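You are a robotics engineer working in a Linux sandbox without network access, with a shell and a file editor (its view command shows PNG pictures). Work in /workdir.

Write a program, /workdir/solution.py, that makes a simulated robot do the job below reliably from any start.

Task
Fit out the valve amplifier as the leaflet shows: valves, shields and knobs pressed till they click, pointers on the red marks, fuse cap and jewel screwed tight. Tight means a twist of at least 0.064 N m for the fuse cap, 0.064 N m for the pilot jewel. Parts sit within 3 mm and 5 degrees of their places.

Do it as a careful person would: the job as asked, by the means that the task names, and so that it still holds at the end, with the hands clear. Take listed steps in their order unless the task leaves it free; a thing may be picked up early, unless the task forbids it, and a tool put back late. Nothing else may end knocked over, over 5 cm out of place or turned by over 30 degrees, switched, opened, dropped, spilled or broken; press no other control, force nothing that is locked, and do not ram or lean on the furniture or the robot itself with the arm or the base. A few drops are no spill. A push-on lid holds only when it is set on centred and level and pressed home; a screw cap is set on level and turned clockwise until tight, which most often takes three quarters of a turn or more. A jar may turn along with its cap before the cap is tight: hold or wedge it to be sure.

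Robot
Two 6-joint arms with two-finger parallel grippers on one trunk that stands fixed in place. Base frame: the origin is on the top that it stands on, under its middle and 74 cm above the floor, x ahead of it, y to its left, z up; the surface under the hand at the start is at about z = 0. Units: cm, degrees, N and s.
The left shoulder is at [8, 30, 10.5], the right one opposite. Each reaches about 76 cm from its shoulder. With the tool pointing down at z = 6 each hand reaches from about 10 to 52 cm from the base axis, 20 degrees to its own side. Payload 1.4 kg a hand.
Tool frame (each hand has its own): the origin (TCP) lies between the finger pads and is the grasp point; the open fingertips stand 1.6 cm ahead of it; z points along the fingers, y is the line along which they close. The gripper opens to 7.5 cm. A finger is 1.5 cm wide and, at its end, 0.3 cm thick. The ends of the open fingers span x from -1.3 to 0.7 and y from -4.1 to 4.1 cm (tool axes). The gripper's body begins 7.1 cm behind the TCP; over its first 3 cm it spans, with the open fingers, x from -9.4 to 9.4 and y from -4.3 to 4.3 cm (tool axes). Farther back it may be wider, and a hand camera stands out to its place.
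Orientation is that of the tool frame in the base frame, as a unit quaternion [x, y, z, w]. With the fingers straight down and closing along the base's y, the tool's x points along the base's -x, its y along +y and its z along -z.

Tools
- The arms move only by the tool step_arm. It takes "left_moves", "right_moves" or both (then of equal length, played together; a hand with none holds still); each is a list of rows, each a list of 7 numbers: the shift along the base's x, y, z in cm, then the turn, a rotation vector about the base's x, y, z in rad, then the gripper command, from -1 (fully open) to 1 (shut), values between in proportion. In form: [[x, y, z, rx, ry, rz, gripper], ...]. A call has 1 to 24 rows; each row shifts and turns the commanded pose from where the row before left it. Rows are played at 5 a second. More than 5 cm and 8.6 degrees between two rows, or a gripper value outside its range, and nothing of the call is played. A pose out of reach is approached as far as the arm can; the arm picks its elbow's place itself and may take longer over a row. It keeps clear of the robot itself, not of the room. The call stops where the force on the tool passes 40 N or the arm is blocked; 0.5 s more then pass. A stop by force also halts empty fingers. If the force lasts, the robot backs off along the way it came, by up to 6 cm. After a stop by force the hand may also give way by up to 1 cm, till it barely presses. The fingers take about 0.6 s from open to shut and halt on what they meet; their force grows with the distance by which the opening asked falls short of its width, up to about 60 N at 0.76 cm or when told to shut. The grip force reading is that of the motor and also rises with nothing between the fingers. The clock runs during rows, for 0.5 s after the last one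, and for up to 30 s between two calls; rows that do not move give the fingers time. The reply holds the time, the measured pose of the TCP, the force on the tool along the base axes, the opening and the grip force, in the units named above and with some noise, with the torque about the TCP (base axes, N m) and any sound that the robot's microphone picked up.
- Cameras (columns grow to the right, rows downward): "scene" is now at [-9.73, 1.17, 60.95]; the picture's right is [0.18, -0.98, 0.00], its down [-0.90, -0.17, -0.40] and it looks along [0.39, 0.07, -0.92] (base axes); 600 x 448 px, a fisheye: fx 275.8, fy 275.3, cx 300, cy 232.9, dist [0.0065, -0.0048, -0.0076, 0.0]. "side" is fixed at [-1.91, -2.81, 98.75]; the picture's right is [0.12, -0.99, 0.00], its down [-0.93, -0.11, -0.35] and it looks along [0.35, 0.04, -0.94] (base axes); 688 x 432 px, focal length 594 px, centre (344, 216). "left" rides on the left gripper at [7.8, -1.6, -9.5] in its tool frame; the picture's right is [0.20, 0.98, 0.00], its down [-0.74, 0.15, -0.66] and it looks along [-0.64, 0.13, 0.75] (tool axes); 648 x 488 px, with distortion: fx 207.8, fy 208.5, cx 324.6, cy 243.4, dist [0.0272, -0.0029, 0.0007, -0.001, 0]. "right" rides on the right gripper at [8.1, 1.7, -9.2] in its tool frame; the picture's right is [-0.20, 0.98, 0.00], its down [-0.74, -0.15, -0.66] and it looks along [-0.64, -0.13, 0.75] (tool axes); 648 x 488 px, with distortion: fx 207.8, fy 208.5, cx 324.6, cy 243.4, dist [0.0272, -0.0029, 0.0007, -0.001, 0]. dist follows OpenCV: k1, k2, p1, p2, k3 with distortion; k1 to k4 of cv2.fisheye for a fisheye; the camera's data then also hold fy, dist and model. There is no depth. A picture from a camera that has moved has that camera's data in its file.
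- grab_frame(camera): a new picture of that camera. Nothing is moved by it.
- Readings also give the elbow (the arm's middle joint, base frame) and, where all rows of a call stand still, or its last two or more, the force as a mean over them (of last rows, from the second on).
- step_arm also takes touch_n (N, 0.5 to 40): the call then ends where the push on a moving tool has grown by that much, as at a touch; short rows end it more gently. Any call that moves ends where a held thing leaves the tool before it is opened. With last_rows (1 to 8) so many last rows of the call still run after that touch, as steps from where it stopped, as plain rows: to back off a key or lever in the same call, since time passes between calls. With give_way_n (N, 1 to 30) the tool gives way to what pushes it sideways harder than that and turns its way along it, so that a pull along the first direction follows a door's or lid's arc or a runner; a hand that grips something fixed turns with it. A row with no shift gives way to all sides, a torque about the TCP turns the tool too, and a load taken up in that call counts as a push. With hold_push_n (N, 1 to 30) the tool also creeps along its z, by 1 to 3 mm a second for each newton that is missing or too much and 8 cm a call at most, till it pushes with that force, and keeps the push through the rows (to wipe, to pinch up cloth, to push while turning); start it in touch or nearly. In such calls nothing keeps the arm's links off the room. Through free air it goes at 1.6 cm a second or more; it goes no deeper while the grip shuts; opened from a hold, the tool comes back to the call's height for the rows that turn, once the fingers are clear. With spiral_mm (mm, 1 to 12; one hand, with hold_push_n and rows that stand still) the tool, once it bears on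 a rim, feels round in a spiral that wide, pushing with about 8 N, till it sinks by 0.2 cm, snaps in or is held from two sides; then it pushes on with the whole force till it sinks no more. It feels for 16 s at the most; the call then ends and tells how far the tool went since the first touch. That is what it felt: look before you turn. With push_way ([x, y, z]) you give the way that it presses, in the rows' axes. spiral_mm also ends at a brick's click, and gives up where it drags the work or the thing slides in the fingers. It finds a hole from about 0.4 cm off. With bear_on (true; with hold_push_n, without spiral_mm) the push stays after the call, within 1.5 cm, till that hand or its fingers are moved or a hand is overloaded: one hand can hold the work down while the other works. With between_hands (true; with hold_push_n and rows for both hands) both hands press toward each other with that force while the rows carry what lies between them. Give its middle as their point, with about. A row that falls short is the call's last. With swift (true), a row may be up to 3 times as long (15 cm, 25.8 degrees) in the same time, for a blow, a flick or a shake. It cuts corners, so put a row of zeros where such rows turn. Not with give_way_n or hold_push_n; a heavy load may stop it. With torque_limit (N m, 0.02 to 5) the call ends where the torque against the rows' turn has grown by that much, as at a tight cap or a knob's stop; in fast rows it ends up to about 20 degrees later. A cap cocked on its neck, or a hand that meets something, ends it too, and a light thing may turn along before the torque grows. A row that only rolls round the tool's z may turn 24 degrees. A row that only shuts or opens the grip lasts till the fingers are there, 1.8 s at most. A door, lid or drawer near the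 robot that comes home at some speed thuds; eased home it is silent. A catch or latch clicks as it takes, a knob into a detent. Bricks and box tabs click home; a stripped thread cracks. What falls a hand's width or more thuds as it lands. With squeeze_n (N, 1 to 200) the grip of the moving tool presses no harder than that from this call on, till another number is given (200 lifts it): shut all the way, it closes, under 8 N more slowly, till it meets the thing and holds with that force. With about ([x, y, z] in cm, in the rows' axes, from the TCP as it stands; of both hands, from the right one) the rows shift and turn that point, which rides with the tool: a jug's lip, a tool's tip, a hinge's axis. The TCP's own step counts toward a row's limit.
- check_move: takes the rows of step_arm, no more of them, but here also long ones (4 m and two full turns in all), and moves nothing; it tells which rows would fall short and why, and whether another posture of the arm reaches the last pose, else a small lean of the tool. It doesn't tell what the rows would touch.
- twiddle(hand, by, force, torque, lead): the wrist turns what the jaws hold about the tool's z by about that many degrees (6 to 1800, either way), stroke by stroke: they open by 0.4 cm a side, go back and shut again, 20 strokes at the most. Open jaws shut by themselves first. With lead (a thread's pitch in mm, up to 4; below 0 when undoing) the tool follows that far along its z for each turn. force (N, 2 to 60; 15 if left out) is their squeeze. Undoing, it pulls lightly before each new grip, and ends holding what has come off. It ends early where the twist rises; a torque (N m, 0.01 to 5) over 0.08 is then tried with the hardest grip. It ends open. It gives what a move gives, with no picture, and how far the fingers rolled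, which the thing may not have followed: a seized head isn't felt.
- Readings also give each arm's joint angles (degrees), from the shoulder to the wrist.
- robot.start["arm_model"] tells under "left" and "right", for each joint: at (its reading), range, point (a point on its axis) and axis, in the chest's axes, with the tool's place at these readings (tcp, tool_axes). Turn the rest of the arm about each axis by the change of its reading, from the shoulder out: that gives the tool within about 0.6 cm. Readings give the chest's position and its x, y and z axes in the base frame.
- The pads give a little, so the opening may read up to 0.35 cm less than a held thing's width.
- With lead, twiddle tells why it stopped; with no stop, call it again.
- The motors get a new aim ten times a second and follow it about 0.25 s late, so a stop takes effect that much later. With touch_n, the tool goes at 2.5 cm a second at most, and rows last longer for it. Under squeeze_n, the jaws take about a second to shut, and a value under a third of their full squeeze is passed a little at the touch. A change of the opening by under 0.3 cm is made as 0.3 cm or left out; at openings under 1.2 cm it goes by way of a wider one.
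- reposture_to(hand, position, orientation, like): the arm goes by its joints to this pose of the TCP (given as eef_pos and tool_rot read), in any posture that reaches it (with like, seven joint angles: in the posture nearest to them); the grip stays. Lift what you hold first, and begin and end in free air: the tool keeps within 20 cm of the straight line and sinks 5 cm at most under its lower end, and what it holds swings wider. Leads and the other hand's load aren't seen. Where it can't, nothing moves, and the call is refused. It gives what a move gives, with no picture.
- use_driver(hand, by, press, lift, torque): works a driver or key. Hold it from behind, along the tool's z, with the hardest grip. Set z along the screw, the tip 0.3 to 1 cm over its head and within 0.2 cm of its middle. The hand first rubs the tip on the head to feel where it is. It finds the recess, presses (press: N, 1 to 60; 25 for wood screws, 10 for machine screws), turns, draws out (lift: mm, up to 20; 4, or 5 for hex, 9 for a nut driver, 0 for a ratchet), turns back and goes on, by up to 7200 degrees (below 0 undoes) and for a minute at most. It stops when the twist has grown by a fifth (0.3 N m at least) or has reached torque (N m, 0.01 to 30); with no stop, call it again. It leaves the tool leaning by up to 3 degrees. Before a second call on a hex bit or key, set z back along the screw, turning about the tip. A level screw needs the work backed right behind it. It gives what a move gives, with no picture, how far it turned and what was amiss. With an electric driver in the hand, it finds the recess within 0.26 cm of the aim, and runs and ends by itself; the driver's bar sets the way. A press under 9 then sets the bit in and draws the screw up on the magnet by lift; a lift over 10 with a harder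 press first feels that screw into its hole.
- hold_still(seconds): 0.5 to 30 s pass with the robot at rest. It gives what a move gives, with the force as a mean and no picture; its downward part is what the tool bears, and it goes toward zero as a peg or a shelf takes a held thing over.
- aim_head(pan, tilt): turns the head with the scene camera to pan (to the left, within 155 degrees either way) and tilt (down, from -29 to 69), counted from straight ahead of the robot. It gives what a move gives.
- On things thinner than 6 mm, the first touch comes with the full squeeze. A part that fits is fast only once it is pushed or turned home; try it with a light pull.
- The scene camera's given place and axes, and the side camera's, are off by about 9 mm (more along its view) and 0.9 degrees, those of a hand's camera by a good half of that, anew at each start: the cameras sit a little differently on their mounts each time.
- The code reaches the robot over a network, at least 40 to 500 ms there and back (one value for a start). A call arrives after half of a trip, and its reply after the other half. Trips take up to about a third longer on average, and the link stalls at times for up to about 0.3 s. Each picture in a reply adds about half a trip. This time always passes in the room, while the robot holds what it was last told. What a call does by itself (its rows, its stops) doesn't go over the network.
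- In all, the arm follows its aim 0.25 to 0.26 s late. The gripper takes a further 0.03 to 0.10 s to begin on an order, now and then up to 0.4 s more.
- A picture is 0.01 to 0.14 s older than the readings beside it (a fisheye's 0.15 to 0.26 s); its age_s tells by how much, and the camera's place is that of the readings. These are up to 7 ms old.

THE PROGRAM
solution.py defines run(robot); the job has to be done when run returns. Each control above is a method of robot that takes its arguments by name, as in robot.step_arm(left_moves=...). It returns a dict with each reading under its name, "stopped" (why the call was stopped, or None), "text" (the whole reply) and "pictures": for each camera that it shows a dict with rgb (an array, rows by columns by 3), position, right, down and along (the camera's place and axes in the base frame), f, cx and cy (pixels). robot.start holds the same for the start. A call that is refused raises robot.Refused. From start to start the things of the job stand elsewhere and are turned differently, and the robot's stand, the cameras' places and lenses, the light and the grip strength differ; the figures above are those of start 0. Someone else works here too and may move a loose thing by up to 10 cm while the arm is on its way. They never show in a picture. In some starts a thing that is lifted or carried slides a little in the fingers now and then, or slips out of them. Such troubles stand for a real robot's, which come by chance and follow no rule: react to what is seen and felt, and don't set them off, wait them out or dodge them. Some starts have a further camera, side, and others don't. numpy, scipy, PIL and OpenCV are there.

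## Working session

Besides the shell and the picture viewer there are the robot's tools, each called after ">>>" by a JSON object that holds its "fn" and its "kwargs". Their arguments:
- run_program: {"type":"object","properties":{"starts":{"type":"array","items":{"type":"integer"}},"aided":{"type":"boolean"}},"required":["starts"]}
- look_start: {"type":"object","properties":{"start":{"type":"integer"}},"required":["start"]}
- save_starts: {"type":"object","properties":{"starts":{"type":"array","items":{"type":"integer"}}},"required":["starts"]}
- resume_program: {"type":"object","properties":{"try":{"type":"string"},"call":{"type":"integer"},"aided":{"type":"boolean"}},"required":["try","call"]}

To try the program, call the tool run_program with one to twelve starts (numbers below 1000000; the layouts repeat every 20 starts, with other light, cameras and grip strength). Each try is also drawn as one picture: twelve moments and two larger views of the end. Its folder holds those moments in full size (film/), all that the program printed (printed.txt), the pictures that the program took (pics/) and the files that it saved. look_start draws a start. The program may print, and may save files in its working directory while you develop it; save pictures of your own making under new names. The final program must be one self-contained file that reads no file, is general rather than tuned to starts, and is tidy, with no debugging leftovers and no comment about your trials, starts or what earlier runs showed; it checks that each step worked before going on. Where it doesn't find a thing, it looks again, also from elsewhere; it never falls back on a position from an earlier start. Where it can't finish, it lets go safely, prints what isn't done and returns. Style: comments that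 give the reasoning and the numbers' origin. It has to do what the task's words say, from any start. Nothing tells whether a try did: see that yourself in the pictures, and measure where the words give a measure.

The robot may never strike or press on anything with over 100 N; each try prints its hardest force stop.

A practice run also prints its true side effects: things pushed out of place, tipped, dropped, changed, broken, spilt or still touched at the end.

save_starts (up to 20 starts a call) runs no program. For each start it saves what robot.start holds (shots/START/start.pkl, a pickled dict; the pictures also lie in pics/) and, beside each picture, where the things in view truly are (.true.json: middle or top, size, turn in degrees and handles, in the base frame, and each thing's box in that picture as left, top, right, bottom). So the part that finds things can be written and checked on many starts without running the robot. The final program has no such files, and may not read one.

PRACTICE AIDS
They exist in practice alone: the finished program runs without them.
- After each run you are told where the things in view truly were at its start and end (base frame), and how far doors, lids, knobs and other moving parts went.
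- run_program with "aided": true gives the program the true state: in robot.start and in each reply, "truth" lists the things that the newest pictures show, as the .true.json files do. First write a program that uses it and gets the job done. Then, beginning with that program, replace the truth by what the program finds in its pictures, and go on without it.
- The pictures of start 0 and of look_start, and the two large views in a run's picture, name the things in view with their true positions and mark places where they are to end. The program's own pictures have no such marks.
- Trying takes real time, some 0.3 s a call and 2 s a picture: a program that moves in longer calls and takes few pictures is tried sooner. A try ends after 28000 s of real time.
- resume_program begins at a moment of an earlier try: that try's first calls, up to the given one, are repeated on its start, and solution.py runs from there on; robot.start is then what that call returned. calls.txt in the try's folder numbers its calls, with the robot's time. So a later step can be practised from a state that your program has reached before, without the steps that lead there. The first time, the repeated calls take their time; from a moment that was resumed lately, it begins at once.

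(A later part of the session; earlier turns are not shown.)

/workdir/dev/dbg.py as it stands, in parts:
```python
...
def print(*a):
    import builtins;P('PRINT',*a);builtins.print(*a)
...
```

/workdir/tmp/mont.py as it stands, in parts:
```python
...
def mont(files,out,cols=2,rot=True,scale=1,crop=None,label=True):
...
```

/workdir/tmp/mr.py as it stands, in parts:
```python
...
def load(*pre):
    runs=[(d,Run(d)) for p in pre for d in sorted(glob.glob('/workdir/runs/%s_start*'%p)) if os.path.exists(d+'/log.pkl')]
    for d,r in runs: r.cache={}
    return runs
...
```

>>> {"fn": "run_program", "kwargs": {"starts": [48,49,50,51,52,53,54,55,56,57,65,67], "aided": false}}

```text
start 48: the program ran to its end; ended at 1386 s after 705 calls; force stops 0; side effects: none; picture: runs/022_start48/film.png
truly, at the start (base frame, cm): amplifier chassis middle [27.5, -3.0, 6.4], turned -90.0 degrees; mains fuse middle [29.5, 28.0, 2.7], turned -90.0 degrees; rectifier valve middle [29.5, 21.5, 5.6], turned -90.0 degrees; power valve middle [36.0, 28.0, 6.3], turned -90.0 degrees; power valve middle [36.0, 21.5, 6.3], turned -90.0 degrees; preamp valve middle [36.5, -26.5, 3.8], turned -90.0 degrees; preamp valve middle [36.5, -31.5, 3.8], turned -90.0 degrees; preamp valve middle [36.5, -36.5, 3.8], turned -90.0 degrees; valve shield middle [29.0, -24.5, 4.0], turned -90.0 degrees; valve shield middle [29.0, -30.7, 4.0], turned -90.0 degrees; valve shield middle [29.0, -36.9, 4.0], turned -90.0 degrees; fuse cap middle [21.8, 27.0, 2.5], turned -90.0 degrees; pilot jewel middle [21.8, 20.5, 2.1], turned -90.0 degrees; pointer knob middle [22.0, -24.1, 2.2], turned -55.0 degrees; pointer knob middle [21.9, -30.6, 2.2], turned -140.0 degrees; pointer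 knob middle [22.0, -36.5, 2.2], turned -75.0 degrees
truly, at the end (base frame, cm): amplifier chassis middle [27.5, -3.0, 6.4], turned -90.0 degrees; rectifier valve middle [32.3, 2.8, 10.5], turned -146.0 degrees; power valve middle [32.3, -8.8, 11.2], turned -162.0 degrees; power valve middle [32.3, -3.0, 11.2], turned -145.0 degrees; preamp valve middle [27.1, 2.8, 9.3], turned -71.0 degrees; preamp valve middle [27.1, -3.0, 9.3], turned -76.0 degrees; preamp valve middle [27.1, -8.8, 9.3], turned -65.0 degrees; valve shield middle [27.1, 2.8, 9.4], turned -88.0 degrees; valve shield middle [27.1, -3.0, 9.4], turned -67.0 degrees; valve shield middle [27.1, -8.8, 9.4], turned -51.0 degrees; fuse cap middle [25.3, 9.2, 8.8], turned -101.0 degrees; pilot jewel middle [25.3, -15.2, 7.8], turned -94.0 degrees; pointer knob middle [22.5, -3.0, 7.9], turned -90.0 degrees; pointer knob middle [22.5, 2.8, 7.9], turned -90.0 degrees; pointer knob middle [22.5, -8.8, 7.9], turned -90.0 degrees; amplifier job board middle [29.0, -3.0, 1.5], turned -90.0 degrees
Trying again: the right arm was stopped: out of reach, approached as far as the arm can: row 3 (row 3: the arm would meet the robot's body; short by 0.4 cm and 0.0 degrees).
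All parts are fitted.

start 49: the program ran to its end; ended at 1326 s after 676 calls; force stops 0; side effects: none; picture: runs/022_start49/film.png
truly, at the start (base frame, cm): amplifier chassis middle [32.5, 7.0, 6.4], turned -90.0 degrees; mains fuse middle [34.5, 38.0, 2.7], turned -90.0 degrees; rectifier valve middle [34.5, 31.5, 5.6], turned -90.0 degrees; power valve middle [41.0, 38.0, 6.3], turned -90.0 degrees; power valve middle [41.0, 31.5, 6.3], turned -90.0 degrees; preamp valve middle [41.5, -16.5, 3.8], turned -90.0 degrees; preamp valve middle [41.5, -21.5, 3.8], turned -90.0 degrees; preamp valve middle [41.5, -26.5, 3.8], turned -90.0 degrees; valve shield middle [34.0, -14.5, 4.0], turned -90.0 degrees; valve shield middle [34.0, -20.7, 4.0], turned -90.0 degrees; valve shield middle [34.0, -26.9, 4.0], turned -90.0 degrees; fuse cap middle [26.8, 37.0, 2.5], turned -90.0 degrees; pilot jewel middle [26.8, 30.5, 2.1], turned -90.0 degrees; pointer knob middle [27.0, -14.1, 2.2], turned -55.0 degrees; pointer knob middle [26.9, -20.6, 2.2], turned -140.0 degrees; pointer knob middle [27.0, -26.5, 2.2], turned -75.0 degrees
truly, at the end (base frame, cm): amplifier chassis middle [32.5, 7.0, 6.4], turned -90.0 degrees; rectifier valve middle [37.3, 12.8, 10.5], turned -154.0 degrees; power valve middle [37.3, 1.2, 11.2], turned 121.0 degrees; power valve middle [37.3, 7.0, 11.2], turned -151.0 degrees; preamp valve middle [32.1, 12.8, 9.3], turned -82.0 degrees; preamp valve middle [32.1, 7.0, 9.3], turned -78.0 degrees; preamp valve middle [32.1, 1.2, 9.3], turned -75.0 degrees; valve shield middle [32.1, 12.8, 9.4], turned -88.0 degrees; valve shield middle [32.1, 7.0, 9.4], turned -85.0 degrees; valve shield middle [32.1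, 1.2, 9.4], turned -66.0 degrees; fuse cap middle [30.3, 19.2, 8.8], turned -121.0 degrees; pilot jewel middle [30.3, -5.2, 7.8], turned -145.0 degrees; pointer knob middle [27.4, 12.8, 7.9], turned -90.0 degrees; pointer knob middle [27.4, 7.0, 7.9], turned -90.0 degrees; pointer knob middle [27.4, 1.2, 7.9], turned -90.0 degrees; amplifier job board middle [34.0, 7.0, 1.5], turned -90.0 degrees
All parts are fitted.

start 50: the program ran to its end; ended at 1477 s after 709 calls; force stops 0; side effects: none; picture: runs/022_start50/film.png
truly, at the start (base frame, cm): amplifier chassis middle [32.5, -3.0, 6.4], turned -90.0 degrees; mains fuse middle [34.5, 28.0, 2.7], turned -90.0 degrees; rectifier valve middle [34.5, 21.5, 5.6], turned -90.0 degrees; power valve middle [41.0, 28.0, 6.3], turned -90.0 degrees; power valve middle [41.0, 21.5, 6.3], turned -90.0 degrees; preamp valve middle [41.5, -26.5, 3.8], turned -90.0 degrees; preamp valve middle [41.5, -31.5, 3.8], turned -90.0 degrees; preamp valve middle [41.5, -36.5, 3.8], turned -90.0 degrees; valve shield middle [34.0, -24.5, 4.0], turned -90.0 degrees; valve shield middle [34.0, -30.7, 4.0], turned -90.0 degrees; valve shield middle [34.0, -36.9, 4.0], turned -90.0 degrees; fuse cap middle [26.8, 27.0, 2.5], turned -90.0 degrees; pilot jewel middle [26.8, 20.5, 2.1], turned -90.0 degrees; pointer knob middle [27.0, -24.1, 2.2], turned -55.0 degrees; pointer knob middle [26.9, -30.6, 2.2], turned -140.0 degrees; pointer knob middle [27.0, -36.5, 2.2], turned -75.0 degrees
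truly, at the end (base frame, cm): amplifier chassis middle [32.5, -3.0, 6.4], turned -90.0 degrees; rectifier valve middle [37.3, 2.8, 10.5], turned -143.0 degrees; power valve middle [37.3, -8.8, 11.2], turned -157.0 degrees; power valve middle [37.3, -3.0, 11.2], turned -142.0 degrees; preamp valve middle [32.1, 2.8, 9.3], turned -76.0 degrees; preamp valve middle [32.1, -3.0, 9.3], turned -73.0 degrees; preamp valve middle [32.1, -8.8, 9.3], turned -62.0 degrees; valve shield middle [32.1, 2.8, 9.4], turned -91.0 degrees; valve shield middle [32.1, -3.0, 9.4], turned -73.0 degrees; valve shield middle [32.1, -8.8, 9.4], turned -49.0 degrees; fuse cap middle [30.3, 9.2, 8.8], turned -107.0 degrees; pilot jewel middle [30.3, -15.2, 7.8], turned -138.0 degrees; pointer knob middle [27.5, 2.8, 7.9], turned -91.0 degrees; pointer knob middle [27.5, -3.0, 7.9], turned -90.0 degrees; pointer knob middle [27.5, -8.8, 7.9], turned -90.0 degrees; amplifier job board middle [34.0, -3.0, 1.5], turned -90.0 degrees
All parts are fitted.

start 51: the program ran to its end; ended at 2058 s after 734 calls; force stops 0; side effects: none; picture: runs/022_start51/film.png
truly, at the start (base frame, cm): amplifier chassis middle [33.3, 1.5, 6.4], turned -89.0 degrees; mains fuse middle [34.8, 32.6, 2.7], turned -89.0 degrees; rectifier valve middle [34.9, 26.1, 5.6], turned -89.0 degrees; power valve middle [41.3, 32.7, 6.3], turned -89.0 degrees; power valve middle [41.4, 26.2, 6.3], turned -89.0 degrees; preamp valve middle [42.7, -21.8, 3.8], turned -89.0 degrees; preamp valve middle [42.8, -26.8, 3.8], turned -89.0 degrees; preamp valve middle [42.9, -31.8, 3.8], turned -89.0 degrees; valve shield middle [35.2, -19.9, 4.0], turned -89.0 degrees; valve shield middle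 [35.3, -26.1, 4.0], turned -89.0 degrees; valve shield middle [35.4, -32.3, 4.0], turned -89.0 degrees; fuse cap middle [27.1, 31.4, 2.5], turned -89.0 degrees; pilot jewel middle [27.2, 24.9, 2.1], turned -89.0 degrees; pointer knob middle [28.2, -19.6, 2.2], turned -54.0 degrees; pointer knob middle [28.2, -26.1, 2.2], turned -139.0 degrees; pointer knob middle [28.4, -32.1, 2.2], turned -74.0 degrees
truly, at the end (base frame, cm): amplifier chassis middle [33.4, 1.5, 6.4], turned -89.0 degrees; rectifier valve middle [38.1, 7.4, 10.5], turned -147.0 degrees; power valve middle [38.3, -4.2, 11.2], turned -170.0 degrees; power valve middle [38.2, 1.6, 11.2], turned -144.0 degrees; preamp valve middle [42.8, -21.8, 3.7], turned -89.0 degrees; preamp valve middle [32.9, 7.3, 9.3], turned -69.0 degrees; preamp valve middle [33.0, 1.5, 9.3], turned -74.0 degrees; valve shield middle [38.0, -21.6, 4.0], turned -88.0 degrees; valve shield middle [35.4, -26.1, 4.0], turned -89.0 degrees; valve shield middle [35.5, -32.3, 4.0], turned -89.0 degrees; fuse cap middle [27.1, 31.4, 2.4], turned -89.0 degrees; pilot jewel middle [27.2, 24.9, 2.0], turned -89.0 degrees; pointer knob middle [28.3, -19.7, 2.2], turned -54.0 degrees; pointer knob middle [28.3, -26.2, 2.2], turned -139.0 degrees; pointer knob middle [28.5, -32.1, 2.2], turned -74.0 degrees; amplifier job board middle [34.9, 1.5, 1.4], turned -89.0 degrees
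Trying again: the preamp valve couldn't be picked up.
Trying again: the preamp valve couldn't be picked up.
Trying again: the preamp valve couldn't be picked up.
Giving up: the preamp valve couldn't be picked up.
Not done: preamp valve, valve shield, valve shield, valve shield, fuse, fuse cap, pilot jewel, pointer knob, pointer knob, pointer knob.

start 52: the program ran to its end; ended at 1354 s after 693 calls; force stops 0; side effects: none; picture: runs/022_start52/film.png
truly, at the start (base frame, cm): amplifier chassis middle [32.8, 5.4, 6.4], turned -89.0 degrees; mains fuse middle [34.1, 36.5, 2.7], turned -89.0 degrees; rectifier valve middle [34.2, 30.0, 5.6], turned -89.0 degrees; power valve middle [40.6, 36.6, 6.3], turned -89.0 degrees; power valve middle [40.7, 30.1, 6.3], turned -89.0 degrees; preamp valve middle [42.4, -17.9, 3.8], turned -89.0 degrees; preamp valve middle [42.5, -22.9, 3.8], turned -89.0 degrees; preamp valve middle [42.6, -27.9, 3.8], turned -89.0 degrees; valve shield middle [34.8, -16.0, 4.0], turned -89.0 degrees; valve shield middle [35.0, -22.2, 4.0], turned -89.0 degrees; valve shield middle [35.1, -28.4, 4.0], turned -89.0 degrees; fuse cap middle [26.4, 35.3, 2.5], turned -89.0 degrees; pilot jewel middle [26.6, 28.8, 2.1], turned -89.0 degrees; pointer knob middle [27.8, -15.8, 2.2], turned -54.0 degrees; pointer knob middle [27.9, -22.3, 2.2], turned -139.0 degrees; pointer knob middle [28.1, -28.2, 2.2], turned -74.0 degrees
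truly, at the end (base frame, cm): amplifier chassis middle [32.8, 5.4, 6.4], turned -89.0 degrees; rectifier valve middle [37.5, 11.3, 10.5], turned -150.0 degrees; power valve middle [37.8, -0.3, 11.2], turned 126.0 degrees; power valve middle [37.6, 5.5, 11.2], turned -147.0 degrees; preamp valve middle [32.3, 11.2, 9.3], turned -71.0 degrees; preamp valve middle [32.4, 5.4, 9.3], turned -87.0 degrees; preamp valve middle [32.6, -0.4, 9.3], turned -84.0 degrees; valve shield middle [32.3, 11.2, 9.4], turned -87.0 degrees; valve shield middle [32.4, 5.4, 9.4], turned -90.0 degrees; valve shield middle [32.6, -0.4, 9.4], turned -64.0 degrees; fuse cap middle [30.3, 17.5, 8.8], turned -92.0 degrees; pilot jewel middle [30.9, -6.8, 7.8], turned -141.0 degrees; pointer knob middle [27.6, 11.1, 7.9], turned -88.0 degrees; pointer knob middle [27.8, 5.3, 7.9], turned -89.0 degrees; pointer knob middle [27.9, -0.5, 7.9], turned -89.0 degrees; amplifier job board middle [34.3, 5.4, 1.5], turned -89.0 degrees
All parts are fitted.

start 53: the program ran to its end; ended at 1340 s after 678 calls; force stops 0; side effects: none; picture: runs/022_start53/film.png
truly, at the start (base frame, cm): amplifier chassis middle [32.5, 2.0, 6.4], turned -90.0 degrees; mains fuse middle [34.5, 33.0, 2.7], turned -90.0 degrees; rectifier valve middle [34.5, 26.5, 5.6], turned -90.0 degrees; power valve middle [41.0, 33.0, 6.3], turned -90.0 degrees; power valve middle [41.0, 26.5, 6.3], turned -90.0 degrees; preamp valve middle [41.5, -21.5, 3.8], turned -90.0 degrees; preamp valve middle [41.5, -26.5, 3.8], turned -90.0 degrees; preamp valve middle [41.5, -31.5, 3.8], turned -90.0 degrees; valve shield middle [34.0, -19.5, 4.0], turned -90.0 degrees; valve shield middle [34.0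, -25.7, 4.0], turned -90.0 degrees; valve shield middle [34.0, -31.9, 4.0], turned -90.0 degrees; fuse cap middle [26.8, 32.0, 2.5], turned -90.0 degrees; pilot jewel middle [26.8, 25.5, 2.1], turned -90.0 degrees; pointer knob middle [27.0, -19.1, 2.2], turned -55.0 degrees; pointer knob middle [26.9, -25.6, 2.2], turned -140.0 degrees; pointer knob middle [27.0, -31.5, 2.2], turned -75.0 degrees
truly, at the end (base frame, cm): amplifier chassis middle [32.5, 2.0, 6.4], turned -90.0 degrees; rectifier valve middle [37.3, 7.8, 10.5], turned -149.0 degrees; power valve middle [37.3, -3.8, 11.2], turned -173.0 degrees; power valve middle [37.3, 2.0, 11.2], turned -146.0 degrees; preamp valve middle [32.1, 7.8, 9.3], turned -78.0 degrees; preamp valve middle [32.1, 2.0, 9.3], turned -86.0 degrees; preamp valve middle [32.1, -3.8, 9.3], turned -72.0 degrees; valve shield middle [32.1, 7.8, 9.4], turned -87.0 degrees; valve shield middle [32.1, 2.0, 9.4], turned -80.0 degrees; valve shield middle [32.1, -3.8, 9.4], turned -52.0 degrees; fuse cap middle [30.3, 14.2, 8.8], turned -107.0 degrees; pilot jewel middle [30.3, -10.2, 7.8], turned -151.0 degrees; pointer knob middle [27.4, 7.8, 7.9], turned -90.0 degrees; pointer knob middle [27.4, 2.0, 7.9], turned -91.0 degrees; pointer knob middle [27.4, -3.8, 7.9], turned -90.0 degrees; amplifier job board middle [34.0, 2.0, 1.5], turned -90.0 degrees
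All parts are fitted.

start 54: the program ran to its end; ended at 1429 s after 762 calls; force stops 0; side effects: none; picture: runs/022_start54/film.png
truly, at the start (base frame, cm): amplifier chassis middle [32.6, 2.5, 6.4], turned -90.0 degrees; mains fuse middle [34.8, 33.4, 2.7], turned -90.0 degrees; rectifier valve middle [34.7, 26.9, 5.6], turned -90.0 degrees; power valve middle [41.3, 33.4, 6.3], turned -90.0 degrees; power valve middle [41.2, 26.9, 6.3], turned -90.0 degrees; preamp valve middle [41.5, -21.1, 3.8], turned -90.0 degrees; preamp valve middle [41.4, -26.1, 3.8], turned -90.0 degrees; preamp valve middle [41.4, -31.1, 3.8], turned -90.0 degrees; valve shield middle [34.0, -19.0, 4.0], turned -90.0 degrees; valve shield middle [34.0, -25.2, 4.0], turned -90.0 degrees; valve shield middle [33.9, -31.4, 4.0], turned -90.0 degrees; fuse cap middle [27.1, 32.5, 2.5], turned -90.0 degrees; pilot jewel middle [27.0, 26.0, 2.1], turned -90.0 degrees; pointer knob middle [27.0, -18.6, 2.2], turned -55.0 degrees; pointer knob middle [26.9, -25.1, 2.2], turned -140.0 degrees; pointer knob middle [26.9, -31.0, 2.2], turned -75.0 degrees
truly, at the end (base frame, cm): amplifier chassis middle [32.6, 2.5, 6.4], turned -90.0 degrees; rectifier valve middle [37.4, 8.2, 10.5], turned -159.0 degrees; power valve middle [37.4, -3.4, 11.2], turned -174.0 degrees; power valve middle [37.4, 2.4, 11.2], turned -146.0 degrees; preamp valve middle [32.3, 8.3, 9.3], turned -78.0 degrees; preamp valve middle [32.2, 2.5, 9.3], turned -84.0 degrees; preamp valve middle [32.2, -3.3, 9.3], turned -80.0 degrees; valve shield middle [32.2, 8.3, 9.4], turned -87.0 degrees; valve shield middle [32.2, 2.5, 9.4], turned -98.0 degrees; valve shield middle [32.2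, -3.3, 9.4], turned -58.0 degrees; fuse cap middle [30.5, 14.7, 8.8], turned -124.0 degrees; pilot jewel middle [30.3, -9.7, 7.8], turned -121.0 degrees; pointer knob middle [27.6, 8.3, 7.9], turned -90.0 degrees; pointer knob middle [27.5, 2.5, 7.9], turned -90.0 degrees; pointer knob middle [27.5, -3.3, 7.9], turned -91.0 degrees; amplifier job board middle [34.1, 2.4, 1.5], turned -90.0 degrees
All parts are fitted.

start 55: the program ran to its end; ended at 1291 s after 670 calls; force stops 1, the hardest at 40 N; side effects: none; picture: runs/022_start55/film.png
truly, at the start (base frame, cm): amplifier chassis middle [32.5, 2.0, 6.4], turned -90.0 degrees; mains fuse middle [34.5, 33.0, 2.7], turned -90.0 degrees; rectifier valve middle [34.5, 26.5, 5.6], turned -90.0 degrees; power valve middle [41.0, 33.0, 6.3], turned -90.0 degrees; power valve middle [41.0, 26.5, 6.3], turned -90.0 degrees; preamp valve middle [41.5, -21.5, 3.8], turned -90.0 degrees; preamp valve middle [41.5, -26.5, 3.8], turned -90.0 degrees; preamp valve middle [41.5, -31.5, 3.8], turned -90.0 degrees; valve shield middle [34.0, -19.5, 4.0], turned -90.0 degrees; valve shield middle [34.0, -25.7, 4.0], turned -90.0 degrees; valve shield middle [34.0, -31.9, 4.0], turned -90.0 degrees; fuse cap middle [26.8, 32.0, 2.5], turned -90.0 degrees; pilot jewel middle [26.8, 25.5, 2.1], turned -90.0 degrees; pointer knob middle [27.0, -19.1, 2.2], turned -55.0 degrees; pointer knob middle [26.9, -25.6, 2.2], turned -140.0 degrees; pointer knob middle [27.0, -31.5, 2.2], turned -75.0 degrees
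truly, at the end (base frame, cm): amplifier chassis middle [32.5, 2.0, 6.4], turned -90.0 degrees; rectifier valve middle [37.3, 7.8, 10.5], turned -149.0 degrees; power valve middle [37.3, -3.8, 11.2], turned -174.0 degrees; power valve middle [37.3, 2.0, 11.2], turned -146.0 degrees; preamp valve middle [32.1, 7.8, 9.3], turned -79.0 degrees; preamp valve middle [32.1, 2.0, 9.3], turned -87.0 degrees; preamp valve middle [32.1, -3.8, 9.3], turned -74.0 degrees; valve shield middle [32.1, 7.8, 9.4], turned -95.0 degrees; valve shield middle [32.1, 2.0, 9.4], turned -80.0 degrees; valve shield middle [32.1, -3.8, 9.4], turned -63.0 degrees; fuse cap middle [30.3, 14.2, 8.8], turned -109.0 degrees; pilot jewel middle [30.3, -10.2, 7.8], turned -154.0 degrees; pointer knob middle [27.4, 7.8, 7.9], turned -90.0 degrees; pointer knob middle [27.4, 2.0, 7.9], turned -90.0 degrees; pointer knob middle [27.4, -3.8, 7.9], turned -90.0 degrees; amplifier job board middle [34.0, 2.0, 1.5], turned -90.0 degrees
All parts are fitted.

start 56: the program ran to its end; ended at 1276 s after 648 calls; force stops 0; side effects: none; picture: runs/022_start56/film.png
truly, at the start (base frame, cm): amplifier chassis middle [32.5, 2.0, 6.4], turned -90.0 degrees; mains fuse middle [34.5, 33.0, 2.7], turned -90.0 degrees; rectifier valve middle [34.5, 26.5, 5.6], turned -90.0 degrees; power valve middle [41.0, 33.0, 6.3], turned -90.0 degrees; power valve middle [41.0, 26.5, 6.3], turned -90.0 degrees; preamp valve middle [41.5, -21.5, 3.8], turned -90.0 degrees; preamp valve middle [41.5, -26.5, 3.8], turned -90.0 degrees; preamp valve middle [41.5, -31.5, 3.8], turned -90.0 degrees; valve shield middle [34.0, -19.5, 4.0], turned -90.0 degrees; valve shield middle [34.0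, -25.7, 4.0], turned -90.0 degrees; valve shield middle [34.0, -31.9, 4.0], turned -90.0 degrees; fuse cap middle [26.8, 32.0, 2.5], turned -90.0 degrees; pilot jewel middle [26.8, 25.5, 2.1], turned -90.0 degrees; pointer knob middle [27.0, -19.1, 2.2], turned -55.0 degrees; pointer knob middle [26.9, -25.6, 2.2], turned -140.0 degrees; pointer knob middle [27.0, -31.5, 2.2], turned -75.0 degrees
truly, at the end (base frame, cm): amplifier chassis middle [32.5, 2.0, 6.4], turned -90.0 degrees; rectifier valve middle [37.3, 7.8, 10.5], turned -148.0 degrees; power valve middle [37.3, -3.8, 11.2], turned -171.0 degrees; power valve middle [37.3, 2.0, 11.2], turned -145.0 degrees; preamp valve middle [32.1, 7.8, 9.3], turned -78.0 degrees; preamp valve middle [32.1, 2.0, 9.3], turned -85.0 degrees; preamp valve middle [32.1, -3.8, 9.3], turned -72.0 degrees; valve shield middle [32.1, 7.8, 9.4], turned -86.0 degrees; valve shield middle [32.1, 2.0, 9.4], turned -88.0 degrees; valve shield middle [32.1, -3.8, 9.4], turned -60.0 degrees; fuse cap middle [30.3, 14.2, 8.8], turned -123.0 degrees; pilot jewel middle [30.3, -10.2, 7.8], turned -156.0 degrees; pointer knob middle [27.4, 7.8, 7.9], turned -90.0 degrees; pointer knob middle [27.4, 2.0, 7.9], turned -90.0 degrees; pointer knob middle [27.4, -3.8, 7.9], turned -90.0 degrees; amplifier job board middle [34.0, 2.0, 1.5], turned -90.0 degrees
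All parts are fitted.

start 57: the program ran to its end; ended at 1344 s after 662 calls; force stops 0; side effects: none; picture: runs/022_start57/film.png
truly, at the start (base frame, cm): amplifier chassis middle [32.6, 1.8, 6.4], turned -90.0 degrees; mains fuse middle [34.7, 32.8, 2.7], turned -90.0 degrees; rectifier valve middle [34.6, 26.3, 5.6], turned -90.0 degrees; power valve middle [41.2, 32.8, 6.3], turned -90.0 degrees; power valve middle [41.1, 26.3, 6.3], turned -90.0 degrees; preamp valve middle [41.6, -21.7, 3.8], turned -90.0 degrees; preamp valve middle [41.6, -26.7, 3.8], turned -90.0 degrees; preamp valve middle [41.6, -31.7, 3.8], turned -90.0 degrees; valve shield middle [34.1, -19.7, 4.0], turned -90.0 degrees; valve shield middle [34.1, -25.9, 4.0], turned -90.0 degrees; valve shield middle [34.1, -32.1, 4.0], turned -90.0 degrees; fuse cap middle [27.0, 31.8, 2.5], turned -90.0 degrees; pilot jewel middle [26.9, 25.3, 2.1], turned -90.0 degrees; pointer knob middle [27.1, -19.3, 2.2], turned -55.0 degrees; pointer knob middle [27.0, -25.8, 2.2], turned -140.0 degrees; pointer knob middle [27.1, -31.7, 2.2], turned -75.0 degrees
truly, at the end (base frame, cm): amplifier chassis middle [32.6, 1.8, 6.4], turned -90.0 degrees; rectifier valve middle [37.4, 7.6, 10.5], turned -159.0 degrees; power valve middle [37.4, -4.0, 11.2], turned -173.0 degrees; power valve middle [37.4, 1.8, 11.2], turned -146.0 degrees; preamp valve middle [32.2, 7.6, 9.3], turned -68.0 degrees; preamp valve middle [32.2, 1.8, 9.3], turned -84.0 degrees; preamp valve middle [32.2, -4.0, 9.3], turned -81.0 degrees; valve shield middle [32.2, 7.6, 9.4], turned -89.0 degrees; valve shield middle [32.2, 1.8, 9.4], turned -87.0 degrees; valve shield middle [32.2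, -4.0, 9.4], turned -60.0 degrees; fuse cap middle [30.4, 14.0, 8.8], turned -111.0 degrees; pilot jewel middle [30.4, -10.4, 7.8], turned -122.0 degrees; pointer knob middle [27.6, 7.6, 7.9], turned -91.0 degrees; pointer knob middle [27.6, 1.8, 7.9], turned -90.0 degrees; pointer knob middle [27.6, -4.0, 7.9], turned -90.0 degrees; amplifier job board middle [34.1, 1.8, 1.5], turned -90.0 degrees
All parts are fitted.

start 65: the program ran to its end; ended at 1374 s after 695 calls; force stops 0; side effects: none; picture: runs/022_start65/film.png
truly, at the start (base frame, cm): amplifier chassis middle [27.5, -2.6, 6.4], turned -91.0 degrees; mains fuse middle [30.2, 28.3, 2.7], turned -91.0 degrees; rectifier valve middle [30.1, 21.8, 5.6], turned -91.0 degrees; power valve middle [36.7, 28.1, 6.3], turned -91.0 degrees; power valve middle [36.6, 21.6, 6.3], turned -91.0 degrees; preamp valve middle [35.9, -26.4, 3.8], turned -91.0 degrees; preamp valve middle [35.8, -31.4, 3.8], turned -91.0 degrees; preamp valve middle [35.6, -36.4, 3.8], turned -91.0 degrees; valve shield middle [28.4, -24.2, 4.0], turned -91.0 degrees; valve shield middle [28.3, -30.4, 4.0], turned -91.0 degrees; valve shield middle [28.1, -36.6, 4.0], turned -91.0 degrees; fuse cap middle [22.5, 27.5, 2.5], turned -91.0 degrees; pilot jewel middle [22.3, 21.0, 2.1], turned -91.0 degrees; pointer knob middle [21.4, -23.6, 2.2], turned -56.0 degrees; pointer knob middle [21.2, -30.1, 2.2], turned -141.0 degrees; pointer knob middle [21.2, -36.0, 2.2], turned -76.0 degrees
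truly, at the end (base frame, cm): amplifier chassis middle [27.5, -2.6, 6.4], turned -91.0 degrees; rectifier valve middle [32.4, 3.0, 10.5], turned -149.0 degrees; power valve middle [32.2, -8.6, 11.2], turned -164.0 degrees; power valve middle [32.3, -2.8, 11.2], turned -147.0 degrees; preamp valve middle [27.2, 3.2, 9.3], turned -81.0 degrees; preamp valve middle [27.1, -2.6, 9.3], turned -85.0 degrees; preamp valve middle [27.0, -8.4, 9.3], turned -71.0 degrees; valve shield middle [27.2, 3.2, 9.4], turned -98.0 degrees; valve shield middle [27.1, -2.6, 9.4], turned -46.0 degrees; valve shield middle [27.0, -8.4, 9.4], turned -17.0 degrees; fuse cap middle [25.6, 9.6, 8.8], turned -117.0 degrees; pilot jewel middle [25.0, -14.8, 7.8], turned -148.0 degrees; pointer knob middle [22.3, -8.3, 7.9], turned -91.0 degrees; pointer knob middle [22.6, 3.3, 7.9], turned -92.0 degrees; pointer knob middle [22.4, -2.5, 7.9], turned -92.0 degrees; amplifier job board middle [29.0, -2.7, 1.5], turned -91.0 degrees
All parts are fitted.

start 67: the program ran to its end; ended at 1536 s after 703 calls; force stops 0; side effects: none; picture: runs/022_start67/film.png
truly, at the start (base frame, cm): amplifier chassis middle [28.2, 1.7, 6.4], turned -92.0 degrees; mains fuse middle [31.2, 32.7, 2.7], turned -92.0 degrees; rectifier valve middle [31.0, 26.2, 5.6], turned -92.0 degrees; power valve middle [37.7, 32.4, 6.3], turned -92.0 degrees; power valve middle [37.5, 25.9, 6.3], turned -92.0 degrees; preamp valve middle [36.4, -22.0, 3.8], turned -92.0 degrees; preamp valve middle [36.2, -27.0, 3.8], turned -92.0 degrees; preamp valve middle [36.1, -32.0, 3.8], turned -92.0 degrees; valve shield middle [29.0, -19.8, 4.0], turned -92.0 degrees; valve shield middle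 [28.8, -26.0, 4.0], turned -92.0 degrees; valve shield middle [28.6, -32.2, 4.0], turned -92.0 degrees; fuse cap middle [23.5, 31.9, 2.5], turned -92.0 degrees; pilot jewel middle [23.3, 25.4, 2.1], turned -92.0 degrees; pointer knob middle [22.0, -19.1, 2.2], turned -57.0 degrees; pointer knob middle [21.7, -25.6, 2.2], turned -142.0 degrees; pointer knob middle [21.6, -31.6, 2.2], turned -77.0 degrees
truly, at the end (base frame, cm): amplifier chassis middle [28.2, 1.7, 6.4], turned -92.0 degrees; rectifier valve middle [33.2, 7.4, 10.5], turned -154.0 degrees; power valve middle [32.8, -4.2, 11.2], turned -170.0 degrees; power valve middle [33.0, 1.6, 11.2], turned -142.0 degrees; preamp valve middle [28.0, 7.6, 9.3], turned -86.0 degrees; preamp valve middle [27.8, 1.8, 9.3], turned -91.0 degrees; preamp valve middle [27.6, -4.0, 9.3], turned -76.0 degrees; valve shield middle [28.0, 7.5, 9.4], turned -96.0 degrees; valve shield middle [27.8, 1.8, 9.4], turned -86.0 degrees; valve shield middle [27.6, -4.0, 9.4], turned -64.0 degrees; fuse cap middle [26.4, 14.0, 8.8], turned -127.0 degrees; pilot jewel middle [25.6, -10.4, 7.8], turned -113.0 degrees; pointer knob middle [23.3, 7.7, 7.9], turned -92.0 degrees; pointer knob middle [23.1, 1.9, 7.9], turned -92.0 degrees; pointer knob middle [23.0, -3.9, 7.9], turned -92.0 degrees; amplifier job board middle [29.7, 1.7, 1.5], turned -92.0 degrees
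All parts are fitted.
```

```bash
cd /workdir; ls runs/022_start51 runs/022_start51/pics | head -12; ls runs/022_start51/pics | wc -l; awk '{printf "%s:%s:%s ", $1,int($2),substr($4,1,2)}' runs/022_start51/calls.txt | cut -c1500-4200; echo; wc -l tmp/d3.txt; grep -c ^ok tmp/d3.txt; grep ^FAIL tmp/d3.txt | sed -E 's/.*Giving up/Giving up/' | cut -c1-110
```

```text
runs/022_start51:
calls.txt
film
film.png
pics
printed.txt
solution.py

runs/022_start51/pics:
000_left.json
000_left.png
000_right.json
568
st 151:353:st 152:355:st 153:355:gr 154:356:gr 155:361:st 156:361:gr 157:363:st 158:364:st 159:365:st 160:366:st 161:368:st 162:369:st 163:370:st 164:372:st 165:376:st 166:376:gr 167:377:gr 168:380:st 169:380:gr 170:383:st 171:385:st 172:386:gr 173:387:st 174:389:st 175:394:st 176:399:st 177:399:gr 178:403:st 179:403:gr 180:407:st 181:407:gr 182:419:st 183:420:gr 184:422:st 185:425:st 186:425:gr 187:428:st 188:430:st 189:432:st 190:439:st 191:442:st 192:445:st 193:447:st 194:449:st 195:450:gr 196:451:gr 197:456:st 198:458:st 199:459:gr 200:459:gr 201:465:st 202:467:st 203:467:gr 204:468:gr 205:472:st 206:473:gr 207:475:st 208:476:st 209:477:st 210:478:st 211:480:st 212:482:st 213:485:st 214:485:gr 215:486:gr 216:493:st 217:495:st 218:496:gr 219:499:st 220:501:st 221:501:gr 222:504:st 223:506:st 224:508:st 225:514:st 226:517:st 227:519:st 228:521:st 229:524:st 230:524:gr 231:525:gr 232:529:st 233:532:st 234:534:st 235:534:gr 236:535:gr 237:539:st 238:539:gr 239:541:st 240:542:st 241:543:st 242:545:st 243:547:st 244:549:st 245:550:gr 246:550:gr 247:556:st 248:556:gr 249:560:st 250:561:gr 251:564:st 252:565:gr 253:568:st 254:569:gr 255:572:st 256:572:gr 257:592:st 258:592:gr 259:595:st 260:597:st 261:599:st 262:600:gr 263:603:st 264:605:st 265:607:st 266:610:st 267:614:st 268:614:gr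 269:619:st 270:619:gr 271:623:st 272:623:gr 273:636:st 274:636:gr 275:640:st 276:641:gr 277:645:st 278:645:gr 279:648:st 280:649:gr 281:652:st 282:652:gr 283:674:st 284:674:gr 285:677:st 286:677:gr 287:680:st 288:682:st 289:684:st 290:687:st 291:692:st 292:692:gr 293:696:st 294:697:gr 295:701:st 296:701:gr 297:715:st 298:715:gr 299:719:st 300:719:gr 301:724:st 302:724:gr 303:728:st 304:728:gr 305:731:st 306:732:gr 307:754:st 308:755:gr 309:758:st 310:760:st 311:762:st 312:763:gr 313:765:st 314:768:st 315:770:st 316:773:st 317:777:st 318:778:gr 319:782:st 320:782:gr 321:786:st 322:786:gr 323:798:st 324:798:gr 325:802:st 326:803:gr 327:807:st 328:807:gr 329:811:st 330:811:gr 331:814:st 332:814:gr 333:833:st 334:833:gr 335:836:st 336:836:gr 337:839:st 338:841:st 339:844:st 340:847:st 341:851:st 342:852:gr 343:856:st 344:856:gr 345:860:st 346:860:gr 347:873:st 348:874:gr 349:878:st 350:878:gr 351:882:st 352:882:gr 353:886:st 354:886:gr 355:889:st 356:889:gr 357:911:st 358:912:gr 359:915:st 360:917:st 361:917:gr 362:920:st 363:922:st 364:925:st 365:927:st 366:932:st 367:932:gr 368:936:st 369:937:gr 370:940:st 371:941:gr 372:954:st 373:955:gr 374:959:st 375:959:gr 376:963:st 377:963:gr 378:967:st 379:967:gr 380:970:st 381:970:gr 382:991:st 383:992:gr 384:994:st 385:995:gr 386:998:st 387:1000:st 388:1002:st 389:1005:st 390:1009:st 391:1009:gr 392:1013:st 393:1014:gr 394:1018:st 395:10

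70 tmp/d3.txt
64
Giving up: the pointer knob doesn't click. | [pointer knob5.8] Not done: pointer knob, pointer knob, pointer k
Giving up: the pointer isn't on its red mark. | [pointer knob-5.8] Not done: pointer knob.
Giving up: the pointer isn't on its red mark. | [pointer knob0.0] Not done: pointer knob, pointer knob.
Giving up: no valve shield is in sight. | [valve shield-5.8] Not done: valve shield, fuse, fuse cap, pilot jew
Giving up: the pointer knob doesn't click. | [pointer knob0.0] Not done: pointer knob, pointer knob.
Giving up: the valve shield doesn't click. | [valve shield-5.8] Not done: valve shield, fuse, fuse cap, pilot 
```

View /workdir/runs/022_start51/film.png

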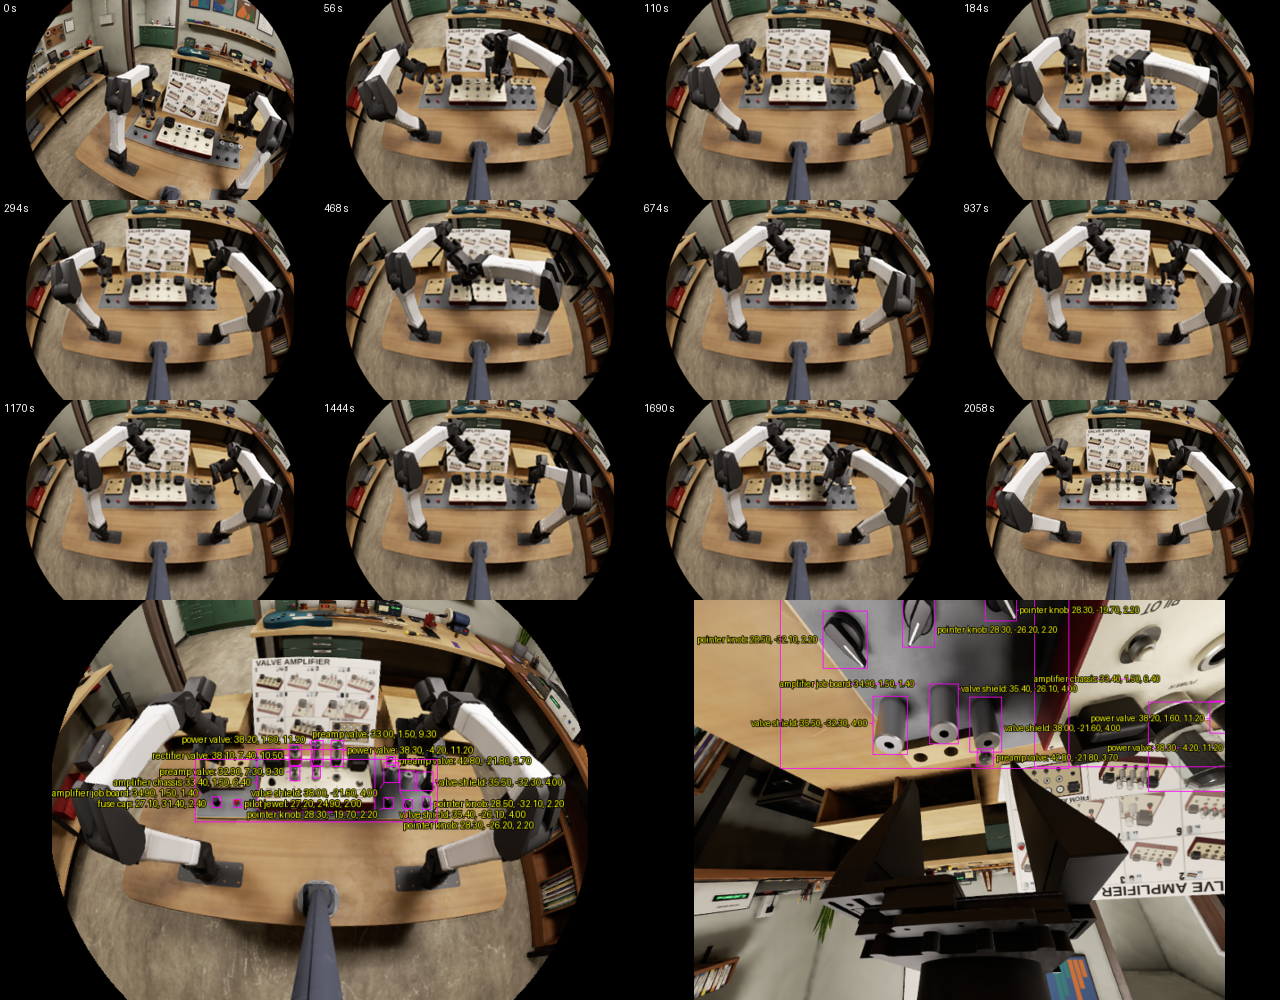

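```bash
cd /workdir/tmp; python3 - <<'EOF'
import glob,json,os,cv2,numpy as np
fs=sorted(glob.glob('../runs/022_start51/pics/*_right.json'),key=lambda f:int(os.path.basename(f).split('_')[0]))
sel=[]
for f in fs:
    j=json.load(open(f));n=int(os.path.basename(f).split('_')[0])
    if 55<n<135 and j['position'][1]<-10: print(n,np.round(j['position'],1),np.round(j['along'],2),end=' | ')
EOF
cat mont.py
```

```text
112 [ 18.9 -11.   18. ] [ 0.93 -0.2  -0.31] | 118 [ 18.9 -11.   17.9] [ 0.93 -0.2  -0.31] | 124 [ 18.9 -11.   17.9] [ 0.93 -0.2  -0.31] | 130 [ 18.9 -11.   17.8] [ 0.93 -0.2  -0.31] | import cv2,numpy as np,sys
def mont(files,out,cols=2,rot=True,scale=1,crop=None,label=True):
    ims=[]
    for f in files:
        a=cv2.imread(f) if isinstance(f,str) else f
        if crop: a=a[crop[1]:crop[3],crop[0]:crop[2]]
        if rot: a=a[::-1,::-1].copy()
        if scale!=1: a=cv2.resize(a,None,fx=scale,fy=scale,interpolation=cv2.INTER_CUBIC if scale>1 else cv2.INTER_AREA)
        if label and isinstance(f,str): cv2.putText(a,f.split('/')[-1][:-4],(4,14),0,0.5,(0,255,0),1)
        ims.append(a)
    H=max(i.shape[0] for i in ims);W=max(i.shape[1] for i in ims)
    ims=[cv2.copyMakeBorder(i,0,H-i.shape[0],0,W-i.shape[1],0) for i in ims]
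    while len(ims)%cols: ims.append(ims[0]*0)
    cv2.imwrite(out,np.vstack([np.hstack(ims[i:i+cols]) for i in range(0,len(ims),cols)]))
```

```bash
cd /workdir/tmp; python3 - <<'EOF'
import glob,json,os,cv2,numpy as np
fs=sorted(glob.glob('../runs/022_start51/pics/*_right.json'),key=lambda f:int(os.path.basename(f).split('_')[0]))
for f in fs:
    j=json.load(open(f));n=int(os.path.basename(f).split('_')[0])
    if 150<n<345: print(n,np.round(j['position']).astype(int),end=' ')
EOF
```

```text
163 [ 23 -21  18] 168 [ 23 -22  18] 174 [ 23 -22  18] 179 [ 23 -21  18] 185 [ 23 -21  18] 199 [ 23 -21  17] 202 [ 30 -22  13] 205 [ 30 -23  11] 211 [ 22 -11  19] 213 [ 21 -24  21] 215 [ 23 -36  20] 218 [ 31 -26  13] 221 [ 30 -26  11] 232 [20  5 15] 236 [20  5 14] 241 [20  5 14] 243 [20  5 14] 252 [20  5 17] 256 [ 31 -29  12] 259 [ 31 -29  11] 270 [20  2 15] 275 [20  2 15] 277 [20  2 14] 286 [20  2 18] 288 [ 22 -11  19] 290 [ 21 -24  21] 292 [ 23 -36  20] 294 [ 29 -18  21] 296 [ 22 -29  23] 299 [ 30 -29  13] 303 [ 30 -29  11] 309 [ 22 -10  19] 311 [ 21 -23  21] 313 [ 23 -36  20] 316 [ 22 -11  19] 318 [ 21 -24  21] 320 [ 23 -36  20] 322 [ 29 -18  21] 324 [ 22 -29  23] 327 [ 30 -29  13] 329 [ 30 -29  11] 335 [ 22 -10  19] 337 [ 21 -24  21] 339 [ 23 -36  20] 342 [ 22 -11  19] 344 [ 21 -23  21] 
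```

```bash
cd /workdir/tmp; python3 - <<'EOF'
from mont import mont
mont(['../runs/022_start51/pics/%03d_right.png'%n for n in (202,205,299,303,288,290,292,294,296)],'m51.png',cols=3,crop=(124,100,524,400),scale=1.15)
EOF
```

```text
(no output)
```

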